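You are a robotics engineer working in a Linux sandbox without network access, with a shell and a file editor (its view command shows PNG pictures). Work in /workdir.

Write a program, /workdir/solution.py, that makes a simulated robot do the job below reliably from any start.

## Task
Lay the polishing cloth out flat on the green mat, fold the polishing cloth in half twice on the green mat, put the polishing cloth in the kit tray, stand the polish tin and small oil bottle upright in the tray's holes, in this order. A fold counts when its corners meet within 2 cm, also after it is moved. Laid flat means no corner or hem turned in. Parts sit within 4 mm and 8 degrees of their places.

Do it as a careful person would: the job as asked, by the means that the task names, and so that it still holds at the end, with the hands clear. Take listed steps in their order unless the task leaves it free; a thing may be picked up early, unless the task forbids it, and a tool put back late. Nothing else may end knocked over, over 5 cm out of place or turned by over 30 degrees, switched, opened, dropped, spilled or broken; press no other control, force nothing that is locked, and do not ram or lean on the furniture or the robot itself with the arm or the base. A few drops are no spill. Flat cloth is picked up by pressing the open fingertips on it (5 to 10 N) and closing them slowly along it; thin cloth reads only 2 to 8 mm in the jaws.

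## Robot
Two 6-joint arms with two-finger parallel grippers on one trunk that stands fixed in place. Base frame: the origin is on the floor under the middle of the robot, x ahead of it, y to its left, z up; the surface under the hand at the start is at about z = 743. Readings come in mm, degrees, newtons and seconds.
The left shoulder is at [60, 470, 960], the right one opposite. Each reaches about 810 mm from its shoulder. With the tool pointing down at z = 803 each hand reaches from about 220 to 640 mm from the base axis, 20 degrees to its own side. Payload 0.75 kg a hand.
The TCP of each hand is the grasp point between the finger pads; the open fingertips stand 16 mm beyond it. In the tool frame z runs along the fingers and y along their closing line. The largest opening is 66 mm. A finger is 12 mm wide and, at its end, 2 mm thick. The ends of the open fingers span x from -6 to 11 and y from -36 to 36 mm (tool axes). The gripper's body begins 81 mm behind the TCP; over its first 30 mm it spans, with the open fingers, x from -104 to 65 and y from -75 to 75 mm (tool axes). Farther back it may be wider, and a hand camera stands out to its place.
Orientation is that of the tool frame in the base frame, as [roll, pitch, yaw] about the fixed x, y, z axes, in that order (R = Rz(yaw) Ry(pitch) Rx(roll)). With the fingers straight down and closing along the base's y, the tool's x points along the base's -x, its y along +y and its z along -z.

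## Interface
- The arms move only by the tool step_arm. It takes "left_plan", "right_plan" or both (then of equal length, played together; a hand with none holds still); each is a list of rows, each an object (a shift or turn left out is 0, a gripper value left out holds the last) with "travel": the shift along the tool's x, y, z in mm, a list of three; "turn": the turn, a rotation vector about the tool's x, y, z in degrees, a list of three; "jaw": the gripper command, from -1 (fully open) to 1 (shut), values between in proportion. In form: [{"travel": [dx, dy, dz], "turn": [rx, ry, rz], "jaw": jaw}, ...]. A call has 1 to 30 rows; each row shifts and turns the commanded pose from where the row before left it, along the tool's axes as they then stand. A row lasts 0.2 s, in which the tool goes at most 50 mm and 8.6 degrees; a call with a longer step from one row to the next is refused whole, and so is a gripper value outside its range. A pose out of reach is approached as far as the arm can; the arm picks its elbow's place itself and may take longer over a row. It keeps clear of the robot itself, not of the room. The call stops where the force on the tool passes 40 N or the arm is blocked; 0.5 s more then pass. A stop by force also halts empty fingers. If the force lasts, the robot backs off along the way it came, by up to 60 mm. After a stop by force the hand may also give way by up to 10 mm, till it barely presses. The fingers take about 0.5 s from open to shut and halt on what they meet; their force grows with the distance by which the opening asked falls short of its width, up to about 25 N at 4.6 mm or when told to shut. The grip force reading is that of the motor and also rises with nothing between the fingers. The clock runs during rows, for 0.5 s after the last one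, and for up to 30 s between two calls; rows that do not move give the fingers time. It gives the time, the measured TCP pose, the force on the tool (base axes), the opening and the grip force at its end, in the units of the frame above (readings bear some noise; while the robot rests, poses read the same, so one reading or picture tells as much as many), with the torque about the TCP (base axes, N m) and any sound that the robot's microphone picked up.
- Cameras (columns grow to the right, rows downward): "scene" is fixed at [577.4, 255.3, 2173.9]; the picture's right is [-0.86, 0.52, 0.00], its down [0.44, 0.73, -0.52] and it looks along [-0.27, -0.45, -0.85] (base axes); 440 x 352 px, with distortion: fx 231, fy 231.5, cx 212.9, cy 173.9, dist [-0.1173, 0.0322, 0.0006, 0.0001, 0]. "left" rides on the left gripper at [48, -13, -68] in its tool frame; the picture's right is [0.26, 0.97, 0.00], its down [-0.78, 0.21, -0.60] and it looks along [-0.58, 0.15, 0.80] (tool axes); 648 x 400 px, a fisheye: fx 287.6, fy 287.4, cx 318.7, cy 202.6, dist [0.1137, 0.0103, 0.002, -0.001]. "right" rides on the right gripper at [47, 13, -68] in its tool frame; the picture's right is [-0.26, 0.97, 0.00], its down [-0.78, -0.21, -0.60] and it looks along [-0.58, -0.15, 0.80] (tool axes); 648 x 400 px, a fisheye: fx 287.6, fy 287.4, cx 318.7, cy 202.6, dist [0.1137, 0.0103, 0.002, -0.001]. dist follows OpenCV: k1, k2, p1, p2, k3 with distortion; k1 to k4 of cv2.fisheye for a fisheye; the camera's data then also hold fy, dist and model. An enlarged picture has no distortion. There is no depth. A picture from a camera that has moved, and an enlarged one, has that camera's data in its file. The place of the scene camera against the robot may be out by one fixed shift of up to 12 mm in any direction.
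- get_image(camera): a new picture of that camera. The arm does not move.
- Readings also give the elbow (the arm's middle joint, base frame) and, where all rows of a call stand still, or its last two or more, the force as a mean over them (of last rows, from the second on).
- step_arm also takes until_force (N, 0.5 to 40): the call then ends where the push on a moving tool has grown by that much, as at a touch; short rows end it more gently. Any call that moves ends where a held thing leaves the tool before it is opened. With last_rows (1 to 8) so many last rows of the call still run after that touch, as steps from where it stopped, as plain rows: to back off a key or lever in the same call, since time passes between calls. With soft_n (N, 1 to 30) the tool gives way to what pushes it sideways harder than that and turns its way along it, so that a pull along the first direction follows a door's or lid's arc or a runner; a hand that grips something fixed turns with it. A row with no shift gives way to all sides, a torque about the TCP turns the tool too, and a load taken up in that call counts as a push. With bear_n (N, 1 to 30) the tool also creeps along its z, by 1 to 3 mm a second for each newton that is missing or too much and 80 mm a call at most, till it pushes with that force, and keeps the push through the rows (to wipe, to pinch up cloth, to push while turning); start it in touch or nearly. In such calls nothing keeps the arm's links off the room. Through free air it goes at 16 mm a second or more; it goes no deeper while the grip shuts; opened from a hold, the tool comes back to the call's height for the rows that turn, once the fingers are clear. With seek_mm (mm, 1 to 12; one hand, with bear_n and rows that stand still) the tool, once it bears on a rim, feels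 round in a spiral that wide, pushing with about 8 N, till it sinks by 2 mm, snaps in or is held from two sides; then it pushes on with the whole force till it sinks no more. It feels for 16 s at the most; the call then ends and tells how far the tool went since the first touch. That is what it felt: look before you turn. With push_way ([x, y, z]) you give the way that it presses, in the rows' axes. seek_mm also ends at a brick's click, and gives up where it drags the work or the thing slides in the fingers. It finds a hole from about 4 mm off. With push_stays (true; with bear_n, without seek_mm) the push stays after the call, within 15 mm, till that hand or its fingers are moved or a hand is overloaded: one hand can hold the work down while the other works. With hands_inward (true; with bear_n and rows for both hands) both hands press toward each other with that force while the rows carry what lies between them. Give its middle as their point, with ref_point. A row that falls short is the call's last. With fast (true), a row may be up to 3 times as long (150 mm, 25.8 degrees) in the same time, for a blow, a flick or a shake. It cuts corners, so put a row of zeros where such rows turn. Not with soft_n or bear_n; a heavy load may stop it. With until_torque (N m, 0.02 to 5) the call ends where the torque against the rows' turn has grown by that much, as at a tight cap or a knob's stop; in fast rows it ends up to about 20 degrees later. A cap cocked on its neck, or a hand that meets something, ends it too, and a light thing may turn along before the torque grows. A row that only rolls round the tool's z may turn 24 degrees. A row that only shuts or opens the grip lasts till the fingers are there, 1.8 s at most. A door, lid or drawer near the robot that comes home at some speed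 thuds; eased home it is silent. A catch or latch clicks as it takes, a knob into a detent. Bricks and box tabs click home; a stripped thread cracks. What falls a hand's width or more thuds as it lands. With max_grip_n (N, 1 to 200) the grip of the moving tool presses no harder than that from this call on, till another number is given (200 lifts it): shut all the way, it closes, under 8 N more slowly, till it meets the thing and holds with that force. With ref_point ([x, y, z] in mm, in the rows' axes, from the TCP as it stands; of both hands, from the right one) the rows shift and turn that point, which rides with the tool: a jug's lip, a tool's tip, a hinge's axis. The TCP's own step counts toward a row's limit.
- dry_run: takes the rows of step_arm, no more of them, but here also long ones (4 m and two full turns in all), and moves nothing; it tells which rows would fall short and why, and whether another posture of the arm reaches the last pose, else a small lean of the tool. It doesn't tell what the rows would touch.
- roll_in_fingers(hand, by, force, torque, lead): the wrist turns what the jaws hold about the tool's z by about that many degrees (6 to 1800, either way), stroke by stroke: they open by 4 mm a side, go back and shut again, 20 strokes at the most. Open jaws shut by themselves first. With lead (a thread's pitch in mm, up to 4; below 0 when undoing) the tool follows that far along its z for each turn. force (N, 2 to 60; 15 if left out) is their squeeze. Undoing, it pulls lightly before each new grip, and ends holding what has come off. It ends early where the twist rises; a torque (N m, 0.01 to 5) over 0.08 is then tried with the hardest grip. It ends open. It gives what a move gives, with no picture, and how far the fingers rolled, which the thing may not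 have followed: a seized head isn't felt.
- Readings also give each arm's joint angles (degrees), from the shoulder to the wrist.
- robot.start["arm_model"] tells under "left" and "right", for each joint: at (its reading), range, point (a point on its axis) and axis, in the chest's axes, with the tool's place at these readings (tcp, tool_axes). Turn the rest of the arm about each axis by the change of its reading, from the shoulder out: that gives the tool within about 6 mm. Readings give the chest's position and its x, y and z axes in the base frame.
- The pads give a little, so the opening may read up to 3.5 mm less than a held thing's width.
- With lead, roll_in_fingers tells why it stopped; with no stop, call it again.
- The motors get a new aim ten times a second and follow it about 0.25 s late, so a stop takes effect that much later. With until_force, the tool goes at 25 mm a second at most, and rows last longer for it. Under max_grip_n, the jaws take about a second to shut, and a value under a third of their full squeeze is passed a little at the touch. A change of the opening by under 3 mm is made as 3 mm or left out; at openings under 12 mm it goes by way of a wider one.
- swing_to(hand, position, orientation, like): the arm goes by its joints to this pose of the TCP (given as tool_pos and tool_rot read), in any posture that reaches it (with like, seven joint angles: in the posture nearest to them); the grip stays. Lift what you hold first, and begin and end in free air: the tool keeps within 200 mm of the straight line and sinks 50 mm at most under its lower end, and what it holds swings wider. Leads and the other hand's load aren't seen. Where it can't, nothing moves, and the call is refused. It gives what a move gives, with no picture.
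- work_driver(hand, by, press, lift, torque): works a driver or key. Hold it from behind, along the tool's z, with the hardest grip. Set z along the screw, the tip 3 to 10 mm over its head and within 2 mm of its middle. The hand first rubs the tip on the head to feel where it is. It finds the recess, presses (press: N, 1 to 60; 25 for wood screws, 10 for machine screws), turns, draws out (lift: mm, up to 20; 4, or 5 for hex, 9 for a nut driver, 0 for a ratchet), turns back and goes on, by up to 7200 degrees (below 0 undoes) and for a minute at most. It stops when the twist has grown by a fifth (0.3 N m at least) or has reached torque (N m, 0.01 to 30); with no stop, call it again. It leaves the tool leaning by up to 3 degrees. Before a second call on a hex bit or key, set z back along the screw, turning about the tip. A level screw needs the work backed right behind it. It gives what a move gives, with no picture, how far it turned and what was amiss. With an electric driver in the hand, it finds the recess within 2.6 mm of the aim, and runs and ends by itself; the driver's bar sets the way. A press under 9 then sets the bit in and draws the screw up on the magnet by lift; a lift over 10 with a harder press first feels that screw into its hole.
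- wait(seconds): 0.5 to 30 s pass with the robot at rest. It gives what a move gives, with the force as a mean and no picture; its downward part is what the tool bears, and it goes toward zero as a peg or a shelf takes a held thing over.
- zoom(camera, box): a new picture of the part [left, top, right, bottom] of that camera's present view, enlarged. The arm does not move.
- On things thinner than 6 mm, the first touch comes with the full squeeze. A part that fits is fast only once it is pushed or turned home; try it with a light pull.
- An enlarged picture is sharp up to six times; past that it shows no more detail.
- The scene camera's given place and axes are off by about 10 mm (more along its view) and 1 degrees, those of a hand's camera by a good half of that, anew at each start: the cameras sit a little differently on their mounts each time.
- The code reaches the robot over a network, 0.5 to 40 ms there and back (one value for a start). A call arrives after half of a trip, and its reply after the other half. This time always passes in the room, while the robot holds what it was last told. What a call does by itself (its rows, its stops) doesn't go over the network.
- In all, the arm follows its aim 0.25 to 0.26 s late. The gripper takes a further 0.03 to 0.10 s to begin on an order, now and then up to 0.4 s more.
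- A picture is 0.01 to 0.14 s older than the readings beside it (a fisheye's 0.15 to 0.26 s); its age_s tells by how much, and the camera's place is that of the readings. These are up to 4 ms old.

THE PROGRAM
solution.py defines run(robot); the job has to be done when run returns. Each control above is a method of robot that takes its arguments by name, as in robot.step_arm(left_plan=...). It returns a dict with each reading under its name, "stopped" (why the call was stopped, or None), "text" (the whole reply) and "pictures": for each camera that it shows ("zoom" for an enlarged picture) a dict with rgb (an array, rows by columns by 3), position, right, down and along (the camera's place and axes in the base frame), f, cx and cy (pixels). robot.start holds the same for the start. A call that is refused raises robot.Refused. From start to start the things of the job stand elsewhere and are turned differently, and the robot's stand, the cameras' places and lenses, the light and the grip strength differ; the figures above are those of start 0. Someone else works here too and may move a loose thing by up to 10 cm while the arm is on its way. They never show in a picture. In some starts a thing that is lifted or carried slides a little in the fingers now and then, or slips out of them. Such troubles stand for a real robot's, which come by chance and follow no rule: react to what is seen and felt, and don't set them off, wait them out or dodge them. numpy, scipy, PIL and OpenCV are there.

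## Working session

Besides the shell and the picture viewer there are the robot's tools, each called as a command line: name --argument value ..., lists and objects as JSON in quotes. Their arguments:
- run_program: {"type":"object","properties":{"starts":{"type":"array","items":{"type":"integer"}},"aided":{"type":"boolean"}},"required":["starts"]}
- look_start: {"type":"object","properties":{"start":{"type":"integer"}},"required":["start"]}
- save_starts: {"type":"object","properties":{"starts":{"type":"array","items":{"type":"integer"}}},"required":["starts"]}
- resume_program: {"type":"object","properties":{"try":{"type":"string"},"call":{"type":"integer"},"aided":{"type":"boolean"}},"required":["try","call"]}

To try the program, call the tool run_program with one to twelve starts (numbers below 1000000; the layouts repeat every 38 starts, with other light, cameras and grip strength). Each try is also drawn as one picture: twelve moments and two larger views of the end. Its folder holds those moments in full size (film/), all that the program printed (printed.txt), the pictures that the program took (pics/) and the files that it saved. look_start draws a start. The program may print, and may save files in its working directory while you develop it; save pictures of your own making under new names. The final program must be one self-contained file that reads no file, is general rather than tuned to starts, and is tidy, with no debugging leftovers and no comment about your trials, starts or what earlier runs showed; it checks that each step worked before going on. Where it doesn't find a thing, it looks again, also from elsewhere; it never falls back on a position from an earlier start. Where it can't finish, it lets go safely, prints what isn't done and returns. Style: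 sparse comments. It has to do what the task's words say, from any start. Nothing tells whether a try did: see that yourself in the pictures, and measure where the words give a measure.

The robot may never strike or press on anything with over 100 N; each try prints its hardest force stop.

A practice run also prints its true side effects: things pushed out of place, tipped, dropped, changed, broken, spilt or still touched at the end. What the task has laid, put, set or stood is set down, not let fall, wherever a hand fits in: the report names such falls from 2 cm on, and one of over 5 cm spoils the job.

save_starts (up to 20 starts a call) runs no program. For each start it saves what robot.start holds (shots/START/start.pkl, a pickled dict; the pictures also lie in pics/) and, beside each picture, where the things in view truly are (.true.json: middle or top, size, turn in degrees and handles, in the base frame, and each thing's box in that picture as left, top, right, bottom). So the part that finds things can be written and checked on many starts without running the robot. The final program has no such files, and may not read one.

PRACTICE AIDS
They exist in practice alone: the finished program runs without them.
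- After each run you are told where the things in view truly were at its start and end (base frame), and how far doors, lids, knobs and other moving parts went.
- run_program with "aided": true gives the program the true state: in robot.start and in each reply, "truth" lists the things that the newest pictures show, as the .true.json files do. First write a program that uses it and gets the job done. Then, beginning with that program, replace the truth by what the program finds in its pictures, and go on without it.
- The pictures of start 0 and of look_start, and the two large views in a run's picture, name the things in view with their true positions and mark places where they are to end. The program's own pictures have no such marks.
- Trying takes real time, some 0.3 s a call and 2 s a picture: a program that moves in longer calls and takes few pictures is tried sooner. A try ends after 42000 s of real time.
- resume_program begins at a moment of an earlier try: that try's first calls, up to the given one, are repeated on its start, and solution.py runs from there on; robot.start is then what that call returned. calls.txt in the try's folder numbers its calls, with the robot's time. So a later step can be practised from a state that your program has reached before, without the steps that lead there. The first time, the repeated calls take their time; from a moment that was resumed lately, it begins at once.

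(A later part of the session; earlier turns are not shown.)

```bash
cd /workdir; grep -c "self.force" src/b_arm.py; cat src/f_cloth.py
```

```text
0
# ---------------------------------------------------------------- handling the cloth

# a pinch: how far its middle lies inside the edge, the jaws' gap, and the force on the mat
Bite = collections.namedtuple("Bite", "depth gap press")
HEM = Bite(2.5, 20.0, 7.0)
TOP_LAYER = Bite(20.0, 30.0, 4.0)
FIRST_CREASE = Bite(13.0, 30.0, 3.5)
SECOND_CREASE = Bite(16.0, 30.0, 14.0)
ALL_LAYERS = Bite(3.0, 32.0, 4.0)
# a fold: the bearing from the lower half to the upper, the hands' tilts and pinch, how far the cloth hangs below
# them, the place and bearing with which it ends, the sides where corners meet, and the length that its bend takes up
Fold = collections.namedtuple("Fold", "lengthwise tilts bite hang centre turn sides bend leeway")


def bar_poses(rows, grips):
    """Poses of hands that hold the ends of a line; rows: x, y, z, bearing, length, pitch."""
    rows = np.reshape(rows, (-1, 6))
    turns = rot_z(rows[:, 3]) @ turn_about(0, rows[:, 5])
    return {hand: frame(rows[:, :3] + SIDE[hand] * rows[:, 4:5] / 2 * turns[:, :, 0], turns @ grips[hand])
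            for hand in HANDS}


class ClothWork:
    """Looks at the cloth, spreads it, folds it and packs it."""

    TRIES = 16
    # how far the hands lean when they draw the cloth along, with the fingertips leading
    PITCH = -35
    # how far the hand rolls to get one finger under the folded cloth
    ROLL = 30
    # how far from a corner its hem is pinched
    EAR = 28.0
    # the skew left in the open cloth, since the bottom layer falls back a little in the second fold
    BIAS = 4.0
    # the way of a crease that is laid down with all layers trailing taut: distance to go and height, in hangs
    DESCENT = [(1.57, 1.22), (1.55, 1.02), (1.15, 0.89), (0.87, 0.79), (0.48, 0.55), (0.23, 0.34), (0.07, 0.14), (0, 0)]

    def __init__(self, rig):
        self.rig = rig
        self.arms = rig.arms
        self.extent = box_of((0, 0), MAT_HALF - 40)
        self.side = 1 if rig.front[1] > 0 else -1
        self.place = self.best_place()
        strip = np.clip(rig.front + [-5, -42 * self.side], [100, 175] - MAT_HALF, MAT_HALF - [100, 175])
        self.folds = (Fold(0, (6, -6), FIRST_CREASE, 150, strip, 0, (1, -1), 4, 4),
                      Fold(90 * self.side, 24 * self.side + np.array([18, -18]), SECOND_CREASE, 135,
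                           rig.front + [10, -35 * self.side], 20 * self.side, (self.side,), 14, 0))
        self.bite = HEM
        self.packed = False

    def survey(self):
        """The cloth as both hands see it."""
        rig = self.rig
        for spare in (2, 1, 0):
            poses = {hand: arm.home for hand, arm in self.arms.items()}
            for hand in ("right", "left", "right"):
                pose = rig.lookout(hand, self.extent, partner=poses[OTHER[hand]])
                poses[hand] = poses[hand] if pose is None else pose
            rig.swing(poses, dict.fromkeys(HANDS, FULL_GAP))
            views = {hand: rig.look(hand) for hand in HANDS}
            centre = self.extent.mean(0)
            sheets = {hand: ClothMap(view, centre) for hand, view in views.items()}
            if min(sheet.area for sheet in sheets.values()) < 3000:
                self.extent = box_of(centre / 2, MAT_HALF + 60)
                continue
            aimed, self.extent = self.extent, hull_of(Patch(list(sheets.values())).ring, 15)
            missed = max(rig.hidden(hand, poses[hand][None], self.extent, self.arms[OTHER[hand]].goal) for hand in HANDS)
            if missed == 0 or norm(hull_of(aimed, 0) - self.extent).mean() < 25 or not spare:
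                return Patch([ClothMap(rig.zoom(hand, views[hand], hull_of(sheet.points(), 25)), centre)
                              for hand, sheet in sheets.items()])
        raise Failure("the polishing cloth was not found")

    def pinch_options(self, hand, point, inward, turn=0.0, tilt=None, roll=1.5):
        """The poses for a pinch at a point with the jaws closing along inward, and their costs.

        The wrist is to have room for a turn afterwards. With a tilt asked for, the jaws keep square to the edge.
        The roll raises the inner finger."""
        arm, yaw = self.arms[hand], bearing(inward) - 90
        skew, leeway = (30, 45) if tilt is None else (0, 15)
        flips, skews, tilts = (a.ravel() for a in np.meshgrid([1, -1], np.arange(-skew, skew + 1, 10), np.arange(-42, 43, 6)))
        yaws = yaw + 90 * (1 - flips) + skews
        points = point + 4 * np.sign(tilts)[:, None] * heading(yaws)
        poses = frame(np.c_[points, 1 + 6 * np.abs(np.sin(np.radians(tilts)))],
                      rot_vec(at(roll * heading(yaw), 0)) @ rot_z(yaws) @ rot_y(180 - tilts))
        twists = wrap(yaws - arm.outward(point)) + np.c_[[0, turn + arm.outward(point) + SIDE[hand] * 55]]
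        spare = arm.high[1] - arm.solve(poses)[:, 1]
        costs = ((flips * tilts - (tilt or 0)) / leeway) ** 2 + (skews / 35) ** 2 + ((twists / 160) ** 8).sum(0)
        costs += (np.maximum(12 - spare, 0) / 16) ** 2
        ok = self.rig.clear_above(hand, poses) & (spare > 1.5)
        return poses[ok], costs[ok]

    def best_option(self, aims):
        """The cost and the poses of the best pinch by one hand or both; no poses if there is none."""
        poses, costs = zip(*(self.pinch_options(hand, *aim) for hand, aim in aims.items()))
        total = sum(np.ix_(*costs))
        picks = np.unravel_index(np.argsort(total, None)[:3000], total.shape)
        ok = np.ones(len(picks[0]), bool)
        if len(aims) == 2:
            ok = self.rig.apart({hand: self.arms[hand].solve(T)[i] for hand, T, i in zip(aims, poses, picks)}) > 10
        if not ok.any():
            return np.inf, None
        best = tuple(i[np.argmax(ok)] for i in picks)
        return total[best], {hand: T[i] for hand, T, i in zip(aims, poses, best)}

    def pinch(self, poses, edges, ways, bite):
        """Presses the open fingertips on hems and closes them, so that each hand holds some cloth.

        Each hand has a point of its edge and the way inward, or a corner and also the way along the hem.
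        A hand that fails tries again with a deeper bite."""
        rig, empty, gap = self.rig, dict(poses), bite.gap

        def above(height):
            return {hand: shifted(T, height * UP) for hand, T in empty.items()}

        rig.withdraw([hand for hand in HANDS if hand not in poses])
        rig.swing(above(65), dict.fromkeys(poses, gap))
        for deeper, roll in ((0, 0), (1, 3), (3, -3), (5, 1)):
            gap += deeper
            for hand, pose in empty.items():
                edge, inward = self.find_edge(hand, edges[hand], ways[hand]), ways[hand][0]
                options = frame(pose[:3, 3] + at(edge - edges[hand] + deeper / 2 * inward, 0),
                                rot_vec(at(-roll * perp(inward), 0)) @ pose[:3, :3] @ rot_y([0, 4, -4, 8, -8]))
                margins = self.arms[hand].margin(shifted(options, at(4 * inward, 0)))
                if margins.max() < -1:
                    raise Failure("a hem was out of reach")
                empty[hand], edges[hand] = options[np.argmax(np.minimum(margins, 2))], edge
            rig.move(above(16), 70, dict.fromkeys(empty, gap), rest=1, close=True)
            rig.trim(empty)
            self.scoop(empty, ways, bite._replace(gap=gap))
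            empty = {hand: T for hand, T in empty.items() if self.arms[hand].gap < 0.9}
            if not empty:
                break
            rig.move({hand: shifted(self.arms[hand].target, -12 * UP) for hand in empty}, 50, close=True)
            rig.jaws(empty, [14, gap])
            rig.move({hand: [above(12)[hand], above(55)[hand]] for hand in empty}, 80, close=True)
        if empty or not self.holding(poses):
            raise Failure("the fingers did not take the cloth")

    def scoop(self, poses, ways, bite):
        """Closes the jaws on the mat and lifts the hands a little; across an edge the inner finger all but stands still."""
        rig, share, gap, press = self.rig, np.arange(1, 13) / 12, bite.gap, bite.press
        strides = {hand: gap * T[:3, 1] * [0.4, 0.4, 0.5] * np.round(T[:2, 1] @ ways[hand][0]) for hand, T in poses.items()}
        rig.move(poses, 30, close=True)
        rig.bear(poses, press)
        if np.any(list(strides.values())):
            rig.follow({hand: self.arms[hand].solve(np.array([shifted(T, k * strides[hand]) for k in share]))
                        for hand, T in poses.items()}, dict.fromkeys(poses, gap * (1 - share[1::2].repeat(2))), press)
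        rig.jaws(poses, [0] * 4, [press, press, press, 0])
        rig.move({hand: shifted(T, strides[hand] + 20 * UP) for hand, T in poses.items()}, 60, close=True)

    def rub(self, ways, gaps):
        """Presses the fingertips on the cloth and takes them through these poses and gaps."""
        rig = self.rig

        def above(height, row=0):
            return {hand: shifted(way[row], height * UP) for hand, way in ways.items()}

        rig.swing(above(50), dict.fromkeys(ways, gaps[0]))
        rig.move(above(16), 70, rest=1, close=True)
        rig.trim(ways)
        rig.move(above(0), 30, close=True)
        rig.bear(ways, 5)
        rig.follow({hand: self.arms[hand].solve(way) for hand, way in ways.items()}, dict.fromkeys(ways, gaps), 5)
        rig.move(above(50, -1), 70, close=True)

    def stroke(self, poses, ends, inwards):
        """Pins the cloth with the inner fingertips, smooths it out with the outer ones, and presses these on the ends."""
        ways, gaps, rolls = {}, np.r_[10:65:6, 64, 64, 64, 64], np.r_[8:3.2:10j, 3.2, 0.5, 0.5, 0.5]
        for hand, T in poses.items():
            sense = np.sign(T[:2, 1] @ inwards[hand])
            turns = rot_vec(np.outer(sense * rolls, at(perp(T[:2, 1]), 0))) @ T[:3, :3]
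            pin = at(ends[hand] + sense * (gaps[-1] + 7) * T[:2, 1], T[2, 3])
            ways[hand] = frame(pin - sense * 0.55 * gaps[:, None] * turns[:, :, 1], turns)
        self.rub(ways, gaps)

    def stretch(self, patch):
        """Draws the ends of the open cloth's shorter diagonal apart, and toward their places on the mat."""
        skew = patch.skew + self.BIAS * self.side
        corners = dict(zip(HANDS, sorted(patch.corners[int(skew > 0)::2], key=lambda corner: -corner[1])))
        gain, aims, slides = abs(skew) / 2 + 4.3, {}, {}
        limit = 30 * (self.misfits(patch)[1] > 0.7)
        for hand, corner in corners.items():
            half = (corner - corners[OTHER[hand]]) / 2
            slides[hand] = np.clip(self.place + norm(half) * unit(np.sign(half)) - corner, -limit, limit) + gain * unit(half)
            aims[hand] = corner - 45 * unit(half) + slides[hand] / 2, perp(unit(half))
        _, poses = self.best_option(aims)
        if poses:
            self.rub({hand: np.array([shifted(T, at(share * slides[hand], 0)) for share in np.r_[-0.5:0.5:7j, 0.5]])
                      for hand, T in poses.items()}, np.full(8, 20))

    def smooth(self, corners, ways):
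        """Strokes out the kinks that pinches leave beside corners."""
        for ear, slant in ((self.EAR, 0), (7, 0.6)):
            ends = {hand: corners[hand] + ear * ways[hand][1] for hand in corners}
            inwards = {hand: unit([1, slant] @ ways[hand]) for hand in corners}
            _, poses = self.best_option({hand: (ends[hand] + 56 * inwards[hand], inwards[hand]) for hand in corners})
            if poses:
                self.stroke(poses, ends, inwards)

    def find_edge(self, hand, guess, ways):
        """The hem or corner below a hand, where its own camera shows it; else the guess."""
        sheet = ClothMap(self.rig.look(hand), guess)
        corner = sheet.corner(guess, ways, 20) if len(ways) == 2 else None
        guess = guess if corner is None else corner
        return guess + (sheet.border(guess + 24 * sum(ways[1:]), ways[0], 20) or 0) * ways[0]

    def holding(self, hands=HANDS):
        return all(0.3 < self.arms[hand].gap < 15 for hand in hands)

    def carry(self, ways, speed, ease=True):
        """Takes the hands, with the cloth in them, along their ideal ways."""
        poses = self.rig.steer(ways)
        for _ in range(5):
            stop = self.rig.move(poses, speed, ease=ease)
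            # the robot also reports a loss where cloth merely settles in the jaws
            if "left the tool" not in stop or not self.holding(ways):
                break
            done = np.argmin(sum(norm((T - self.arms[hand].pose)[:, :3, 3]) for hand, T in poses.items()))
            poses = {hand: T[done:] for hand, T in poses.items()}
        if stop or not self.holding(ways):
            raise Failure("the cloth slipped, or an arm was stopped")

    def attempt(self, step, *arguments):
        """Runs a step and leaves the hands free, whatever comes of it; tells whether it worked."""
        try:
            step(*arguments)
            return True
        except Failure as failure:
            print("Trying again:", failure)
            return False
        finally:
            self.let_down()

    def let_down(self):
        """Draws what the hands still hold out on the mat, and frees them."""
        holders = [hand for hand in HANDS if self.holding([hand])]
        shut = [hand for hand in HANDS if hand not in holders and self.arms[hand].gap < 15]
        if shut:
            self.rig.jaws(shut, [HEM.gap])
        if holders:
            points = np.array([self.arms[hand].target[:3, 3] for hand in holders])
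            middle = points.mean(0)
            end = self.place + [np.ptp(points[:, 0]) / 2 - 90, 170 * np.mean([SIDE[hand] for hand in holders])]
            shift = at((end - middle[:2]) * min(middle[2] / 250, 1), 15 - middle[2])
            with contextlib.suppress(Failure):
                self.rig.withdraw([hand for hand in HANDS if hand not in holders and middle[2] > 50])
            with contextlib.suppress(Failure):
                self.carry({hand: shifted(self.arms[hand].target, shift) for hand in holders}, 120)
            self.release(holders, -np.eye(2)[0] * (middle[2] > 50))
        if holders or shut:
            self.extent = box_of((0, 0), MAT_HALF - 40)

    def release(self, hands, onward):
        """Opens the jaws, keeping the lower fingertip at its height, and draws them off the cloth."""
        rig = self.rig
        poses = {hand: self.arms[hand].target for hand in hands}
        gaps = np.array([14, 20, 26, 26, 26])
        rig.follow({hand: self.arms[hand].solve(np.array([shifted(T, at(onward * gap / 5, 1 + gap / 2 * abs(T[2, 1]))) for gap in gaps]))
                    for hand, T in poses.items()}, dict.fromkeys(hands, gaps))
        rig.move(rig.steer({hand: [shifted(self.arms[hand].target, at(26 * onward, z)) for z in (3, 60)] for hand in hands}), 70, close=True)

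    def best_place(self):
        """The place on the mat for the open cloth's middle from which the hands best take its far corners."""
        free, wanted = MAT_HALF - CLOTH / 2 - [20, 16], self.rig.front - [15, 22 * self.side]
< truncated lines 267-291 >
...ts[ends[1]]))
                score = worth * ease["left"][ends[0]] * ease["right"][ends[1]] * np.interp(np.abs(turns), [0, 95, 120], [1, 0.85, 0])
                for _ in range(5):
                    k = np.argmax(score)
                    holds = {hand: spots.hold(i[k], sense * SIDE[hand]) for hand, i in zip(HANDS, ends)}
                    choices.append((score[k], sense, holds, length[k]))
                    score = score * (np.abs(first - first[k]) + np.abs(last - last[k]) > 8)
        return [choice[1:] for choice in sorted(choices, key=lambda choice: -choice[0]) if choice[0] > 0.02]

    def hem_pinch(self, choices, bite):
        """The pinch of the first stretch of hem that is within reach, how the hands sit on it, and its length."""
        for sense, holds, length in choices:
            edges, ways = ({hand: hold[k] for hand, hold in holds.items()} for k in (0, 1))
            yaws = {hand: bearing(sense * perp(ways[hand][0])) for hand in HANDS}
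            cost, poses = self.best_option({
                hand: (edges[hand] + [bite.depth, self.EAR][:len(ways[hand])] @ ways[hand], ways[hand][0], wrap(90 - yaw))
                for hand, yaw in yaws.items()})
            if cost < 2.5:
                return (poses, edges, ways, bite), {hand: rot_z(-yaws[hand]) @ T[:3, :3] for hand, T in poses.items()}, length
        return None

    def lay_out(self, pinch, grips, length):
        """Hangs the cloth by a hem, draws that taut, and lays the cloth down toward the robot."""
        self.pinch(*pinch)
        end = self.place - [CLOTH / 2 - 16, 0]
        first, span = self.bar, max(min(length, 270) - 20, self.bar[4] - 10)
        aside = max(abs(end[1] - arm.root[1]) for arm in self.arms.values()) - span / 2
        reach = np.sqrt(np.interp(span, [120, 250], [720, 755]) ** 2 - aside ** 2)
        start = np.array([min(end[0] + 410, self.arms["left"].root[0] + reach), end[1]])
        top = np.r_[start, CLOTH + 35, 90, span, 0]
        share = np.linspace(0, 1, 9)[1:, None] ** [1.8, 1, 0.7, 1, 1, 1]
        self.carry(bar_poses(first + share * (top - first), grips), 150)
        taut = span
        while span < taut + 10 and span < 400:
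            span += 22
            self.carry(bar_poses([*top[:4], span, 0], grips), 60, False)
            taut = norm((self.arms["left"].pose - self.arms["right"].pose)[:3, 3])
        hang = np.hypot(CLOTH, CLOTH - min(taut + 20, CLOTH)) + max(taut - CLOTH, 0) / 2
        way = [(start[0] - 5, min(hang + 5, top[2]), 0), (start[0] - 100, hang - 45, 0), (end[0] + 55, 32, -35), (end[0], 11, -35)]
        self.carry(bar_poses([(x, end[1], z, 90, taut + 2, pitch) for x, z, pitch in way], grips), 110)
        self.release(HANDS, np.array([-1.0, 0.0]))
        self.extent = box_of(self.place, [CLOTH / 2 + 15] * 2)

    def corner_pinch(self, views, shunned):
        """The best pinch by one hand, at a corner if there is one."""
        choices = []
        for spots, (hand, arm) in itertools.product(views, self.arms.items()):
            score = (0.02 + spots.grade) * (0.3 + ndimage.maximum_filter1d(spots.corner, 11, mode="wrap"))
            score *= spots.fresh(shunned) * np.interp(norm(spots.points - arm.root), [400, 590, 700], [1, 0.9, 0])
            for i in np.argsort(-score)[:12:4]:
                _, poses = self.best_option({hand: (spots.points[i] + HEM.depth * spots.inward[i], spots.inward[i])})
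                if poses:
                    choices.append((score[i], hand, poses[hand], spots.points[i], spots.inward[[i]]))
        if not choices:
            raise Failure("the polishing cloth is out of reach")
        return max(choices, key=lambda choice: choice[0])[1:]

    def trail(self, hand, pose, edge, ways, bite):
        """Hangs the cloth from one hand and draws it out along the mat, to bring other hems to light."""
        arm = self.arms[hand]
        self.pinch({hand: pose}, {hand: edge}, {hand: ways}, bite)
        points = [at(edge, 250), at(arm.root + 700 * unit(self.place + [40, 0] - arm.root), 440),
                  at(self.place + [-90, SIDE[hand] * 150], 75)]
        self.carry({hand: [hand_pose(p, arm.outward(p)) for p in points]}, 150)

    def turn_out(self, patch):
        """Pushes up a corner that lies turned in."""
        k = np.argmax(patch.blunt)
        inward = unit(patch.centre - patch.corners[k])
        end = patch.corners[k] + (1.4 * patch.stray - 33) * inward
        hand = HANDS[int(inward[1] > 0)]
        _, poses = self.best_option({hand: (end + 36 * inward, inward)})
        if poses:
            self.rig.withdraw([OTHER[hand]])
            self.stroke(poses, {hand: end}, {hand: inward})

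    def neaten(self, patch):
        """Smooths the corners of the open cloth and pulls it square; returns it as it then lies."""
        if patch.stray > 22:
            self.attempt(self.turn_out, patch)
        for way in (heading(0), heading(180)):
            self.attempt(self.smooth, *patch.hem_ends(way))
        for _ in range(5):
            if max(self.misfits(patch)) > 1:
                self.attempt(self.stretch, patch)
            patch = self.survey()
            if max(self.misfits(patch)) < 1 or patch.unevenness > 1.5:
                break
        return patch

    def misfits(self, patch):
        """Two numbers that are below 1 if the open cloth lies square, and in its place."""
        return abs(patch.skew + self.BIAS * self.side) / 4.5, (np.abs(patch.corners - self.place).max() - CLOTH / 2) / 24

    def spread(self):
        """Works the cloth till it lies flat on the mat."""
        shunned, areas = [], []
        for attempt in range(self.TRIES):
            patch = self.survey()
            is_open = patch.area > 0.93 * CLOTH ** 2 and patch.unevenness < 4.5
            if is_open and patch.blunt.max() < max(patch.stray, 12) and not patch.turned_under:
                patch = self.neaten(patch)
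            flat = patch.unevenness < min(1 + 0.06 * attempt, 1.3)
            if flat and (np.abs(patch.ring) < MAT_HALF + 3).all():
                return patch
            views = [Spots(*patch.sheets), Spots(*patch.sheets[::-1])]
            choices = self.hem_holds(views, shunned, False)
            if patch.turned_under:
                corners, ways = patch.hem_ends(heading(0))
                choices.insert(0, (-1, {hand: (corners[hand], ways[hand]) for hand in HANDS}, CLOTH - 2 * self.EAR))
            elif is_open and not flat:
                choices = self.hem_holds(views, shunned, True) + choices
            areas.append(patch.area / CLOTH ** 2)
            stuck = len(areas) > 2 and max(areas[-2:]) < min(areas[-3] + 0.04, 0.75)
            plan = None if stuck else self.hem_pinch(choices, self.bite)
            if plan is None:
                plan = self.corner_pinch(views, shunned)
                self.attempt(self.trail, *plan, HEM)
                areas, shunned = [], [*shunned, plan[2]]
            elif self.attempt(self.lay_out, *plan):
                shunned = []
            else:
                areas, shunned = [], [*shunned, *plan[0][1].values()]
            self.bite = HEM
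        raise Failure("the polishing cloth could not be laid flat")

    def take_crease(self, patch, fold):
        """Pinches the cloth at both ends of the crease to be; returns how the hands sit on it."""
        side = np.argmax(patch.inward @ heading(fold.lengthwise))
        lengthwise = perp(unit(patch.inward[side - 1] - patch.inward[side - 3]))
        edges, ways = ({hand: values[side - 2 + SIDE[hand]] for hand in HANDS}
                       for values in (patch.middles, patch.inward[:, None]))
        _, poses = self.best_option({hand: (edges[hand] + fold.bite.depth * ways[hand][0], lengthwise, fold.turn - fold.lengthwise, tilt, 0)
                                     for hand, tilt in zip(HANDS, fold.tilts)})
        if not poses:
            raise Failure("the middle of the cloth is out of reach")
        self.pinch(poses, edges, ways, fold.bite)
        if fold.bite is SECOND_CREASE:
            self.deepen()
        return {hand: rot_z(-self.bar[3]) @ T[:3, :3] for hand, T in poses.items()}

    def deepen(self):
        """Draws the pinched crease up into a fin and takes that lower down, lightly, so that it keeps its inner layer."""
        if self.arms[HANDS[int(self.side > 0)]].gap < 2.6:
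            raise Failure("the pinch at the hems left the lower layer behind")
        poses = {hand: arm.target for hand, arm in self.arms.items()}
        for rise, gaps in ((6, [14, 24, 24]), (-15, [4.5] * 3)):
            self.rig.move({hand: shifted(T, rise * UP) for hand, T in poses.items()}, 55, close=True)
            self.rig.jaws(HANDS, gaps)
        self.rig.move(poses, 60, close=True)

    def lay_fold(self, grips, fold):
        """Lifts the crease till the halves hang side by side, and lays them down; returns the cloth as it then lies."""
        first = self.bar
        rows = [(*fold.centre + (CLOTH / 4 + 3 + (short - 1) * fold.hang) * heading(fold.turn), 11 + rise * (fold.hang - 11),
                 90 + fold.turn, first[4] + 1, self.PITCH) for short, rise in self.DESCENT]
        for row in ((*first[:2], fold.hang + 35, *first[3:]), rows[0]):
            self.carry(bar_poses(row, grips), 90)
            self.rig.pause(1.0)
        self.carry(bar_poses(rows[1:], grips), 60)
        self.release(HANDS, -1.5 * heading(fold.turn))
        self.extent = box_of(fold.centre, np.abs(rot_z(fold.turn)[:2, :2]) @ [CLOTH / 4, first[4] / 2] + 30)
        self.bite = TOP_LAYER
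        return self.survey()

    def pat(self, patch, fold):
        """Pats down the open corner, where the layers tend to curl up; returns the cloth as it then lies."""
        corner, ways = patch.open_corner(heading(fold.turn), self.side)
        hand, inward = self.rig.nearer(corner), -unit(ways.sum(0))
        self.rig.withdraw([OTHER[hand]])
        for depth, gap in ((20, 14), (11, 4)):
            options = [self.best_option({hand: (corner + depth * inward, way)}) for way in (inward, perp(inward))]
            _, poses = min(options, key=lambda option: option[0])
            if poses:
                self.rub({hand: np.array([shifted(poses[hand], 3 * UP)] * 3)}, np.full(3, gap))
        return self.survey()

    def fold_twice(self, patch, limit):
        """Folds the open cloth in half twice; returns it as it then lies."""
        for fold in self.folds:
            shape = heading(fold.turn), fold.sides, fold.bend
            patch = self.lay_fold(self.take_crease(patch, fold), fold)
            if fold is self.folds[-1] and patch.disorder(*shape) < limit + 6:
                patch = self.pat(patch, fold)
            if patch.disorder(*shape) > limit + fold.leeway:
                raise Failure("the corners of a fold did not meet")
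        return patch

    def take_packet(self, hand, patch):
        """Pinches the folded cloth at its last crease; returns the way into it and how the hand sits on it."""
        side = np.argmax(patch.inward[:, 0])
        edge, inward = patch.middles[side], patch.inward[side]
        _, poses = self.best_option({hand: (edge + ALL_LAYERS.depth * inward, inward, 90, 0, self.ROLL)})
        if not poses:
            raise Failure("the folded cloth is out of reach")
        pose = shifted(poses[hand], ALL_LAYERS.gap / 2 * abs(poses[hand][2, 1]) * UP)
        self.pinch({hand: pose}, {hand: edge}, {hand: inward[None]}, ALL_LAYERS)
        return inward, rot_z(-bearing(-inward)) @ self.arms[hand].target[:3, :3]

    def pack(self, patch, tray):
        """Draws the folded cloth by the middle of its last crease over the tray's rim into the well."""
        rig, well = self.rig, apply(tray, WELL)[:2]
        hand = rig.nearer(well)
        inward, grip = self.take_packet(hand, patch)
        across = tray[:2, 1] * np.sign(tray[:2, 1] @ (well - patch.centre))
        bends = np.array([patch.centre, patch.centre - 70 * inward, well - 0.85 * norm(well - patch.centre) * across, well - 120 * across, well])
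        track = BPoly(bends[:, None], [0, 1])
        share = np.linspace(0, 1, 12)[1:]
        ahead = unit(track(share, 1))
        points = track(share) + (CLOTH / 4 - 23) * ahead
        runs, marks = (points - points[-1]) @ across, [-450, -255, -175, -60, 0]
        heights = np.interp(runs, marks, [30, 57, 105, 100, TRAY_FLOOR + 16])
        # with the fingertips leading, the layers stay equally taut
        pitches = np.interp(runs, marks, [-15, *[self.PITCH] * 3, -15])
        self.packed = True
        with rig.touching("tray"):
            try:
                self.carry({hand: frame(np.c_[points, heights], rot_z(bearing(ahead)) @ rot_y(pitches) @ grip)}, 120)
            finally:
                self.release([hand], 0.4 * across)

    def in_tray(self, tray):
        """The cloth as it lies in the tray, or None."""
        well = apply(tray, WELL)
        hand = self.rig.nearer(well)
        self.rig.withdraw([OTHER[hand]])
        view = self.rig.inspect(hand, box_of(well, WELL_HALF))
        if view is None:
            raise Failure("the tray could not be looked into")
        sheet = ClothMap(view, well)
        return Patch([sheet]) if (outside_well(tray, sheet.points()) < 0).sum() > 3000 else None

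    def check_packed(self, tray, limit):
        """Makes sure that the cloth lies within the well and that its corners still meet."""
        patch, well, fold = self.in_tray(tray), apply(tray, WELL), self.folds[-1]
        if patch is None or outside_well(tray, patch.ring).max() > 5:
            raise Failure("the cloth did not come to lie in the tray")
        way = unit(fold.centre - well[:2])
        box = box_of(patch.open_corner(way, self.side)[0], [30, 30])
        views = [self.rig.inspect(self.rig.nearer(well), box, 28, turn) for turn in (-45, 45)]
        if None in views or Patch([*patch.sheets, *(ClothMap(view, well) for view in views)]).disorder(way, fold.sides) > limit + 1:
            raise Failure("the folds came apart on the way into the tray")

    def unpack(self, tray):
        """If the cloth lies in the tray, takes it out again by its top layer."""
        for share in (0.55, 0.3, 0.0, 0.7):
            patch = self.in_tray(tray) if self.packed else None
            if patch is None:
                self.packed = False
                return
            corner = np.argmax(patch.hemmed + np.roll(patch.hemmed, 1))
            point = patch.centre + share * (patch.corners[corner] - patch.centre)
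            inside = np.clip((apply(np.linalg.inv(tray), at(point, 0)) - WELL)[:2], 50 - WELL_HALF, WELL_HALF - 50)
            point = apply(tray, WELL + at(inside, TRAY_FLOOR + 5))
            hand = self.rig.nearer(point)
            yaw = self.arms[hand].outward(point)
            with self.rig.touching("tray"):
                self.attempt(self.trail, hand, hand_pose(point, yaw), point[:2], heading([yaw + 90]), TOP_LAYER)
            self.bite = HEM
```

```bash
cd /workdir; nproc; ls runs/198_215 | head -20; cd dev; python3 t157.py 198 | grep -A3 198_215 | cut -c1-400; wc -l ../runs/198_215/printed.txt
```

```text
2
198_215 <no clear way for the arms@177> <the fingers did not take t@235> flat@296 n3 u0.92 S7 (19 V19)@321 P[-10 3 6 2|7 3 -11 1|2 12]M25 (18 V16)@358 P[-11 3 6 1|8 4 -12 0|1 9]M26 (15 V14)@378 T[-8 2 5 2|7 3 -13 2|3 11]M24 (19 V9)@409 
   flat@1011 n13 u0.95 S5 (19 V19)@1036 P[-6 7 1 -2|-7 -11 6 12|1 3]M24 (37 V13)@1072 (37 V13)@1072 
   <Stopped: enough. Not done:@1175> END@1176 t1870 r3834
198_216 flat@253 n2 u0.60 S4 (9 V8)@278 P[-4 1 3 0|0 -6 2 4|9 9]M11 (13 V13)@310 P[-4 2 2 0|0 -6 2 4|6 7]M11 (15 V11)@330 T[-2 1 1 1|2 -4 2 2|10 12]M9 (17 V4)@361 END@470 t737 r1302ls: cannot access 'runs/198_215': No such file or directory
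wc: ../runs/198_215/printed.txt: No such file or directory
```

```bash
cd /workdir; ls -d runs/198*; d=$(ls -d runs/198*215); wc $d/printed.txt; grep -n "lay_out\|trail\|Trying\|neaten\|unpack" $d/printed.txt | cut -c1-130 | head -50; head -3 $d/calls.txt | cut -c1-200; grep -n "clock" src/*.py
```

```text
runs/198_start208
runs/198_start209
runs/198_start210
runs/198_start211
runs/198_start212
runs/198_start213
runs/198_start214
runs/198_start215
runs/198_start216
runs/198_start217
  1  29 150 runs/198_start215/printed.txt
1 3.0 s step_arm
2 4.0 s wait
3 4.0 s get_image
src/e_clothsight.py:43:        """The outline at 1 mm steps, anticlockwise, with its inward normals."""
```

```bash
cd /workdir; d=runs/198_start215; ls $d | head; cat dev/t197.py; grep -n "lay_out\|trail\|Trying\|neaten\|unpack" $d/log.txt | cut -c1-110 | head -50
```

```text
calls.txt
ck_1011.pkl
ck_1036.pkl
ck_1072.pkl
ck_296.pkl
ck_321.pkl
ck_358.pkl
ck_409.pkl
film
film.png
from off import *
L=[a.split(':') for a in sys.argv[1:]]
vs=[load(glob.glob('../runs/%s/v/%04d_*.pkl'%(a[0].replace('_','_start'),int(a[1])))[0]) for a in L]
show([v.rgb[...,::-1] for v in vs],3 if len(vs)>4 else 2,520 if len(vs)>4 else 700,322 if len(vs)>4 else 432,[v.name for v in vs])
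5:[38 t46 r40] unpack None
12:[68 t99 r149] lay_out (None, 136, 160, [26.0, 26.4])
23:[109 t164 r286] lay_out (None, 224, 208, [25.4, 25.7])
34:[149 t226 r445] lay_out (None, 236, 237, [25.7, 25.4])
39:[177 t269 r531] PRINT Trying again: no clear way for the arms
54:[235 t346 r713] PRINT Trying again: the fingers did not take the cloth
100:[409 t612 r1257] PRINT Trying again: the folds came apart on the way into the tray
111:[446 t666 r1386] trail None
112:[453 t674 r1401] unpack None
124:[498 t755 r1582] lay_out (None, 172, 302, [26.4, 26.4])
133:[536 t815 r1701] lay_out (None, 252, 235, [25.4, 26.0])
144:[583 t889 r1858] lay_out (None, 280, 408, [25.7, 26.4])
149:[609 t929 r1919] trail None
155:[640 t983 r2034] lay_out (None, 196, 174, [25.7, 25.4])
161:[665 t1028 r2113] lay_out (None, 160, 136, [25.4, 26.0])
170:[702 t1102 r2271] lay_out (None, 216, 215, [25.4, 26.0])
179:[739 t1163 r2395] lay_out (None, 240, 228, [26.0, 26.0])
186:[767 t1208 r2499] lay_out (None, 252, 236, [26.4, 25.7])
195:[804 t1263 r2622] lay_out (None, 268, 253, [26.0, 26.4])
210:[878 t1381 r2850] lay_out (None, 284, 262, [25.7, 26.0])
220:[912 t1433 r2958] lay_out (None, 292, 259, [26.0, 25.7])
231:[969 t1522 r3125] lay_out (None, 300, 280, [26.0, 26.0])
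262:[1072 t1691 r3478] PRINT Trying again: the corners of a fold did not meet
263:[1072 t1691 r3478] unpack None
270:[1095 t1730 r3585] lay_out (None, 272, 186, [26.0, 26.4])
276:[1122 t1778 r3674] lay_out (None, 252, 266, [26.4, 25.7])
287:[1175 t1866 r3832] lay_out (None, 284, 275, [25.7, 25.7])
```

```bash
cd /workdir; cat src/d_rig.py
```

```text
# ---------------------------------------------------------------- moving and looking

class Rig:
    """Both arms and their cameras."""

    # the upper front edge of the robot's plate, and the upper front left corner of its trunk
    PLATE_EDGE = np.array([186.0, 0.0, 838.0])
    TRUNK_CORNER = np.array([108.0, 100.0, 1500.0])
    LEANS = np.moveaxis(np.mgrid[-90:91:6.0, -90:91:6.0], 0, -1)

    def __init__(self, robot):
        self.robot = robot
        self.arms = {hand: Arm(hand, robot.start) for hand in HANDS}
        self.lenses = {hand: Lens(robot.start["pictures"][hand]) for hand in HANDS}
        self.calibration = Calibration(self.arms)
        self.casts = {}
        self.things = {}
        self.anchored = set()
        self.at_rest = True

    @property
    def front(self):
        """The spot before the robot where both hands work best."""
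        return (self.arms["left"].root + self.arms["right"].root) / 2 + [370, 0]

    def nearer(self, point):
        return min(HANDS, key=lambda hand: norm(self.arms[hand].root - point[:2]))

    @contextlib.contextmanager
    def touching(self, name):
        """Lets the hands come close to this thing for a while."""
        thing = self.things.pop(name)
        try:
            yield
        finally:
            self.things[name] = thing

    def send(self, joints, gaps=None, **options):
        """Plays rows of joint commands; tells why the robot stopped short of their end, if it did."""
        paths = {hand: np.vstack([self.arms[hand].command, rows]) for hand, rows in joints.items()}
        parts = np.ceil(leg_lengths({hand: self.arms[hand].tool(path) for hand, path in paths.items()}, 48, 8.2))
        marks = np.concatenate([[0], *(row + np.arange(1, count + 1) / count for row, count in enumerate(parts))])
        plans = {}
        for hand, path in paths.items():
            tools = self.arms[hand].tool(np.transpose([np.interp(marks, np.arange(len(path)), q) for q in path.T]))
            plans[hand] = [{"travel": step[:3, 3].round(6).tolist(), "turn": vec_rot(step[:3, :3]).round(6).tolist()}
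                           for step in np.linalg.inv(tools[:-1]) @ tools[1:]]
            if gaps and hand in gaps:
                openings = np.atleast_1d(gaps[hand])
                for row, gap in zip(plans[hand], np.interp(marks[1:] - 1, np.arange(len(openings)), openings)):
                    row["jaw"] = float(1 - 2 * gap / FULL_GAP)
            self.arms[hand].command = path[-1]
        for first in range(0, len(marks) - 1, 30):
            reply = self.read(self.robot.step_arm(
                **{hand + "_plan": plan[first:first + 30] for hand, plan in plans.items()}, **options))
            if reply["stopped"] or "out of reach" in reply["text"]:
                self.anchor(joints)
                return reply["stopped"] or "out of reach"
        return ""

    def read(self, reply, at_rest=False):
        self.at_rest = at_rest
        for arm in self.arms.values():
            arm.read(reply)
        return reply

    def pause(self, seconds):
        self.read(self.robot.wait(seconds=seconds), at_rest=True)

    def anchor(self, hands):
        """Holds the hands where they are, by a command that does not build on the ones before."""
        self.anchored.update(hands)
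        for hand in hands:
            arm = self.arms[hand]
            arm.goal, arm.lead = arm.joints.copy(), np.zeros(6)
            arm.command = arm.aim(arm.goal, 0)
            tool = arm.tool(arm.command)
            angles = Rotation.from_matrix(tool[:3, :3]).as_euler("xyz", degrees=True)
            with contextlib.suppress(self.robot.Refused):
                self.read(self.robot.swing_to(hand=hand, position=tool[:3, 3].tolist(),
                                              orientation=angles.tolist(), like=arm.posture))

    def follow(self, joints, gaps=None, press=0.0):
        """Follows joint paths; gaps and press may change from row to row."""
        return self.send({hand: [self.arms[hand].aim(*row) for row in zip(path, np.broadcast_to(press, len(path)))]
                          for hand, path in joints.items()}, gaps)

    def jaws(self, hands, gaps, press=0.0):
        """Takes the jaws through these gaps, with the hands standing still."""
        return self.follow({hand: [self.arms[hand].goal] * len(gaps) for hand in hands}, dict.fromkeys(hands, gaps), press)

    def bear(self, hands, press):
        """Presses down where the hands stand."""
        self.follow({hand: [self.arms[hand].goal] * 2 for hand in hands}, press=[press / 2, press])

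    def room(self, hand, joints):
        """Clearance of an arm from the bench, the robot's own plate and the things about."""
        arm = self.arms[hand]
        balls = arm.balls(joints)
        plate = apply(arm.base, self.PLATE_EDGE)
        gaps = [balls[..., 2:, 2] - arm.RADII[2:], norm(np.maximum((balls - plate)[..., ::2], 0)) - arm.RADII]
        trunk = (arm.base[:2, 3], self.TRUNK_CORNER[:2], self.TRUNK_CORNER[2] + arm.base[2, 3])
        for centre, half, top in (trunk, *self.things.values()):
            outside = np.concatenate([np.abs(balls[..., :2] - centre) - half, balls[..., 2:] - top], -1)
            gaps.append(norm(np.maximum(outside, 0)) - arm.RADII)
        return np.concatenate(gaps, -1).min(-1)

    def apart(self, joints):
        """Clearance between the arms; one that is not named stands still."""
        left, right = (arm.balls(joints.get(hand, arm.goal)) for hand, arm in self.arms.items())
        radii = Arm.RADII + Arm.BERTHS
        return (norm(left[..., :, None, :] - right[..., None, :, :]) - radii - radii[:, None]).min((-1, -2))

    def feasible(self, poses, slack=0.0):
        """Which of the hands' poses are within reach and clear of everything."""
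        joints = {hand: self.arms[hand].solve(T) for hand, T in poses.items()}
        ok = self.apart(joints) > 10 - 5 * slack
        for hand, T in poses.items():
            ok = ok & (self.arms[hand].margin(T) > -slack) & (self.room(hand, joints[hand]) > 6 - 3 * slack)
        return ok

    def clear_above(self, hand, poses):
        """Which poses the hand can go straight down to, with the other one at rest."""
        away = {OTHER[hand]: self.arms[OTHER[hand]].home}
        return np.all([self.feasible({hand: shifted(poses, z * UP), **away}) for z in (-2, 65)], 0)

    def move(self, ways, speed=150.0, gaps=None, rest=0, ease=False, close=False):
        """Moves the hands together along straight lines through their lists of poses.

        A close move is a short one that is meant to come near things."""
        ways = {hand: [self.arms[hand].target, *np.reshape(way, (-1, 4, 4))] for hand, way in ways.items()}
        times = np.r_[0, np.cumsum(leg_lengths(ways, 0.2 * speed, 6))]
        count = int(np.ceil(times[-1])) + 3 * ease
        pace = np.minimum(np.minimum(np.arange(count), np.arange(count)[::-1]) + 1, 4 if ease else 1)
        ticks = np.r_[np.cumsum(pace) / pace.sum(), np.ones(rest)] * times[-1]
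        poses = {hand: along(way, np.interp(ticks, times, np.arange(len(times)))) for hand, way in ways.items()}
        if not close and not self.feasible({hand: T[min(2, count - 1):] for hand, T in poses.items()}, slack=3).all():
            raise Failure("a move was out of reach or in the way of something")
        stop = self.follow({hand: self.arms[hand].solve(T) for hand, T in poses.items()}, gaps)
        if not stop:
            self.recover(hand for hand in ways if self.arms[hand].target[2, 3] > 14)
        return stop

    def recover(self, hands):
        """An anchor on the mat may leave the command some way off; in free air that shows and is made good."""
        for hand in self.anchored.intersection(hands):
            arm = self.arms[hand]
            self.anchored.remove(hand)
            if (arm.pose - arm.target)[2, 3] > 5:
                arm.command = arm.command + arm.joints - arm.goal

    def settle(self, hand, pose, tolerance):
        """Comes down to a pose aslant, so that the joints' friction repeats, till the hand is there."""
        arm = self.arms[hand]
        for _ in range(4):
            self.move({hand: [shifted(pose, at(6 * heading(arm.outward(pose[:3, 3]) + 90), 14)), pose]}, 45, close=True)
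            self.trim([hand])
            if norm((arm.pose - pose)[:2, 3]) < tolerance:
                return

    def strains(self, hand, ideal, partner=None):
        """Costs of a grid of leans from an ideal pose, and the grid's two axes.

        With the other hand's fingertips at partner, leaning about the line to it is cheap."""
        arm, point = self.arms[hand], ideal[:3, 3]
        line = heading(arm.outward(point)) if partner is None else (partner - point)[:2]
        axes = unit([at(line, 0), at(perp(line), 0)])
        poses = frame(point, rot_vec(self.LEANS.reshape(-1, 2) @ axes) @ ideal[:3, :3])
        joints = arm.solve(poses)
        if partner is None:
            spare = self.apart({hand: joints}) - 20
        else:
            spare = norm(line) / 2 - 7 - ((arm.balls(joints) - point) @ axes[0] + arm.RADII)[:, :len(arm.BALLS)].max(1)
        short = np.maximum([4 - arm.margin(poses, roll=False), 6 - self.room(hand, joints) / 2, -spare / 2], 0).sum(0)
        costs = norm(self.LEANS / [70, 70 if partner is None else 40]) ** 2
        return costs + 0.3 * short.reshape(costs.shape) ** 2, axes

    def leaning(self, hand, ideals, partners):
        """Poses near the ideal ones that lean smoothly, and no more than reach and room need."""
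        costs, axes = zip(*(self.strains(hand, T, partner) for T, partner in zip(ideals, partners)))
        size = len(self.LEANS)
        totals = [(norm(self.LEANS) / 16) ** 2 + costs[0]]
        steps = -(norm(self.LEANS[size // 2 - 2:size // 2 + 3, size // 2 - 2:size // 2 + 3]) / 16) ** 2
        for cost in costs[1:]:
            totals.append(ndimage.grey_erosion(totals[-1], structure=steps, mode="nearest") + cost)
        leans = []
        for total in totals[::-1]:
            step = (norm(self.LEANS - leans[-1]) / 16) ** 2 if leans else 0
            leans.append(self.LEANS.reshape(-1, 2)[np.argmin(total + step)])
        leans = ndimage.gaussian_filter1d(leans[::-1], 0.7, axis=0, mode="nearest")
        poses = frame(ideals[:, :3, 3], rot_vec(np.einsum("ni,nij->nj", leans, axes)) @ ideals[:, :3, :3])
        return self.arms[hand].within_limits(poses)

    def steer(self, ways):
        """Close-set poses along lists of ideal poses, leant to stay within reach."""
        ways = {hand: [self.arms[hand].target, *np.reshape(way, (-1, 4, 4))] for hand, way in ways.items()}
        counts = np.ceil(leg_lengths(ways, 22, 8))
        marks = np.concatenate([leg + np.arange(1, count + 1) / count for leg, count in enumerate(counts)])
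        ideals = {hand: along(way, marks) for hand, way in ways.items()}
        return {hand: self.leaning(hand, T, ideals[OTHER[hand]][:, :3, 3] if len(ways) == 2 else [None] * len(T))
                for hand, T in ideals.items()}

    def route(self, stages):
        """Joint paths through these stages, or None if they come too near something."""
        here = {hand: arm.goal for hand, arm in self.arms.items()}
        legs = []
        for stage in stages:
            count = 1
            for hand, end in stage.items():
                tools = self.arms[hand].chain(np.linspace(here[hand], end, 21))
                steps = np.linalg.inv(tools[:-1]) @ tools[1:]
                count = max(count, norm(steps[:, :3, 3]).max() / 1.9, norm(vec_rot(steps[:, :3, :3])).max() / 0.31)
            ticks = np.cumsum(np.r_[0, np.ones(int(count + 0.4)), 0.5, 0.15])[:, None]
            legs.append({hand: q + (stage.get(hand, q) - q) * ticks / ticks[-1] for hand, q in here.items()})
            here.update(stage)
        moving = {hand for stage in stages for hand in stage}
        joints = {hand: np.vstack([legs[0][hand][:1], *(leg[hand][1:] for leg in legs)]) for hand in moving}
        checks = [(self.apart(joints), 25)]
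        for hand, path in joints.items():
            checks += [(self.room(hand, path), 25), (self.arms[hand].place(path)[:, 2, 3], 100)]
        if any(gaps.min() < min(wanted, gaps[0] - 5, max(gaps[-1] - 5, 0)) for gaps, wanted in checks):
            return None
        return {hand: path[1:] for hand, path in joints.items()}

    def swing(self, poses, gaps=None, spare=1):
        """Moves the hands through free air by their joints, by a detour if need be."""
        ends = {hand: self.arms[hand].solve(pose) for hand, pose in poses.items()}
        homes = {hand: self.arms[hand].solve(self.arms[hand].home) for hand in poses}
        singly = [{hand: end} for hand, end in ends.items()]
        plans = [[ends], singly, singly[::-1]]
        for share in (0.15, 0.3, 0.6, 1.0):
            plans.append([{hand: share * homes[hand] + (1 - share) * (self.arms[hand].goal + end) / 2
                           for hand, end in ends.items()}, ends])
        for order in itertools.permutations(poses):
            backs = [{hand: np.r_[self.arms[hand].goal[0], homes[hand][1:5], self.arms[hand].goal[5]]} for hand in order]
            fronts = {hand: np.r_[end[0], homes[hand][1:5], end[5]] for hand, end in ends.items()}
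            plans.append([*backs, fronts, *singly])
        for detours in np.random.default_rng(0).normal([0, -15, 10, 0, 0, 0], [12, 10, 20, 10, 10, 30], (80, 2, 6)):
            plans.append([{hand: np.clip(end + detour, self.arms[hand].low, self.arms[hand].high)
                           for (hand, end), detour in zip(ends.items(), detours)}, ends])
        for stages in plans:
            joints = self.route(stages)
            if joints:
                if not self.follow(joints, gaps):
                    return self.trim(joints, 0.5)
                if spare:
                    return self.swing(poses, gaps, spare - 1)
                raise Failure("an arm was stopped on its way")
        raise Failure("no clear way for the arms")

    def withdraw(self, hands=HANDS):
        """Raises the hands and takes them to their places of rest."""
        low = {hand: self.arms[hand] for hand in hands if self.arms[hand].target[2, 3] < 60}
        if low:
            self.move(self.steer({hand: shifted(arm.target, UP * (70 - arm.target[2, 3])) for hand, arm in low.items()}), close=True)
        away = {hand: self.arms[hand].home for hand in hands if not np.allclose(self.arms[hand].target, self.arms[hand].home, atol=1)}
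        if away:
            self.swing(away)

    def trim(self, hands, share=1.0):
        """After a move in free air, makes up for what the hands fell short by."""
        for hand in hands:
            arm = self.arms[hand]
            bias = arm.bias + share * (arm.goal - arm.joints)
            arm.bias = np.clip(bias - arm.STRETCH * (bias[2] - np.clip(bias[2], -1.2, 1.2)), -1.5, 1.5)

    def look(self, hand, learn=True):
        """A picture from a hand; where the mat is in it, the calibration learns from it."""
        arm = self.arms[hand]
        if not self.at_rest:
            self.pause(0.5)
        picture = self.robot.get_image(camera=hand)["pictures"][hand]
        view = View(picture, arm.pose @ arm.eye, self.casts.get(hand))
        known = len(self.calibration.shots[hand])
        found = learn and fit_grid(view, *((15, 5) if known < 4 else (4, 1)))
        if not found:
            return view
        pose, covariance = found
        self.casts[hand] = view.cast
        shifts = fit_cells(view, pose, 300 if known < 1 else 60)
        strays = norm(shifts + pose[:2, 3] - view.pose[:2, 3])
        if len(shifts) == 1 and known < 4 or len(shifts) and known >= 3 and strays.min() < 7:
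            view.pose = shifted(pose, at(shifts[np.argmin(strays)], 0))
            self.calibration.add(hand, view.pose, covariance)
            self.calibration.fit()
        return view

    def zoom(self, hand, view, points):
        """An enlarged picture of the part of a view, just taken, that holds these points."""
        pixels = view.project(points)
        low, high = np.maximum(pixels.min(0), 0), np.minimum(pixels.max(0), view.lens.size)
        if (high - low).min() < 10:
            return view
        picture = self.robot.zoom(camera=hand, box=[int(x) for x in (*low, *high)])["pictures"]["zoom"]
        return View(picture, view.pose, view.cast)

    def viewpoint(self, hand, point, distance, yaw, slant, row=85):
        """Hand pose that shows the point in this picture row, looking along yaw at this slant."""
        arm, lens = self.arms[hand], self.lenses[hand]
        ray = arm.eye[:3, :3] @ lens.rays([lens.centre[0], row])
        right = unit(arm.eye[:3, 0] - ray * (ray @ arm.eye[:3, 0]))
        sight = hand_pose(point, yaw, slant)[..., :3, :3]
        R = sight @ np.array([np.cross(right, ray), right, ray])
        return frame(point - distance * sight[..., 2] - R @ arm.eye[:3, 3], R)

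    def hidden(self, hand, poses, points, joints):
        """For each pose, the share of the points that its camera misses, with the other arm at joints."""
        arm, other, lens = self.arms[hand], self.arms[OTHER[hand]], self.lenses[hand]
        points = np.vstack([points, 0.4 * (points + np.roll(points, 1, 0)) + 0.2 * points.mean(0)])
        eyes = (poses @ arm.eye)[:, None, :3, 3]
        sights = unit(points - eyes)
        rays = sights @ poses[:, :3, :3]
        outside = (np.abs(lens.pixels(rays @ arm.eye[:3, :3]) - lens.size / 2) > lens.size / 2 - 6).any(-1)
        jaws = arm.eye[:3, 3] + rays * ((np.sign(rays[..., 1:2]) * 32 - arm.eye[1, 3]) / rays[..., 1:2])
        fingers = (jaws[..., 2] < 3) & (np.abs(jaws[..., 0]) < 12 - 0.25 * jaws[..., 2])
        plate = apply(arm.base, self.PLATE_EDGE) - eyes
        ledge = sights[..., 0] * plate[..., 2] / sights[..., 2] < plate[..., 0]
        limbs = (norm(np.cross(other.balls(joints) - eyes[:, :, None], sights[:, :, None])) < other.RADII).any(-1)
        return (outside | fingers | ledge | limbs).mean(1)

    def lookout(self, hand, points, slant=0.0, turn=0.0, partner=None):
        """A near pose from which the hand sees the points at about this slant and turn, with the other hand at partner."""
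        arm, other = self.arms[hand], self.arms[OTHER[hand]]
        centre = (points.min(0) + points.max(0)) / 2
        turns, slants, distances = (a.ravel() for a in np.mgrid[-45:46:15, 16:65:6, 220:561:40])
        poses = np.vstack([self.viewpoint(hand, centre, distances[:, None], arm.outward(centre) + turns, slants, row)
                           for row in (90, 115, 140)])
        cost = np.tile(np.abs(slants - slant) + 0.3 * np.abs(turns - turn) + distances / 10, 3)
        partner = other.target if partner is None else partner
        joints = {hand: arm.solve(poses), other.hand: other.solve(partner)}
        ok = (arm.margin(poses) > 1) & (self.room(hand, joints[hand]) > 25) & (self.apart(joints) > 35)
        if not ok.any():
            return None
        return poses[ok][np.argmin(cost[ok] + 250 * self.hidden(hand, poses[ok], points, joints[other.hand]))]

    def inspect(self, hand, points, slant=0.0, turn=0.0):
        """Takes a hand to where it sees the points; returns an enlarged view of them, or None."""
        pose = self.lookout(hand, points, slant, turn)
        if pose is None:
            return None
        self.swing({hand: pose}, {hand: FULL_GAP})
        return self.zoom(hand, self.look(hand), np.vstack([ring_of(p, 20, z) for p in points for z in (0, 60)]))

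    def calibrate(self):
        """Looks at the mat from a spread of postures."""
        # x and y of the point looked at, distance, turn from the arm's direction, slant
        stations = [(0, 60, 450, 0, 22), (-40, 120, 380, 50, 15), (40, 130, 380, -45, 20),
                    (-120, 170, 260, 85, 15), (60, 180, 260, 0, 35), (-130, 170, 240, -70, 15),
                    (-140, 170, 230, 0, -12), (-60, 100, 420, 20, 10), (0, 150, 330, -20, 30),
                    (-100, 150, 300, 40, 25), (-80, 140, 300, -50, 5)]
        for x, y, distance, turn, slant in stations:
            poses = {}
            for hand, arm in self.arms.items():
                point = np.array([x, SIDE[hand] * y, 0.0])
                options = self.viewpoint(hand, point, distance, arm.outward(point) + SIDE[hand] * turn,
                                         slant + np.arange(0, 30, 5))
                options = options[(arm.margin(options) > 0) & (self.room(hand, arm.solve(options)) > 15)]
                if len(options) and len(self.calibration.shots[hand]) < 7:
                    poses[hand] = options[0]
            if len(poses) == 2 and not self.feasible(poses):
                hand = min(HANDS, key=lambda h: -len(self.calibration.shots[h]))
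                poses[hand] = self.arms[hand].home
            if poses and self.feasible(poses):
                self.swing(poses, dict.fromkeys(poses, FULL_GAP))
                for hand in poses:
                    self.look(hand)
        if min(len(shots) for shots in self.calibration.shots.values()) < 4:
            raise Failure("the green mat was not found")
```

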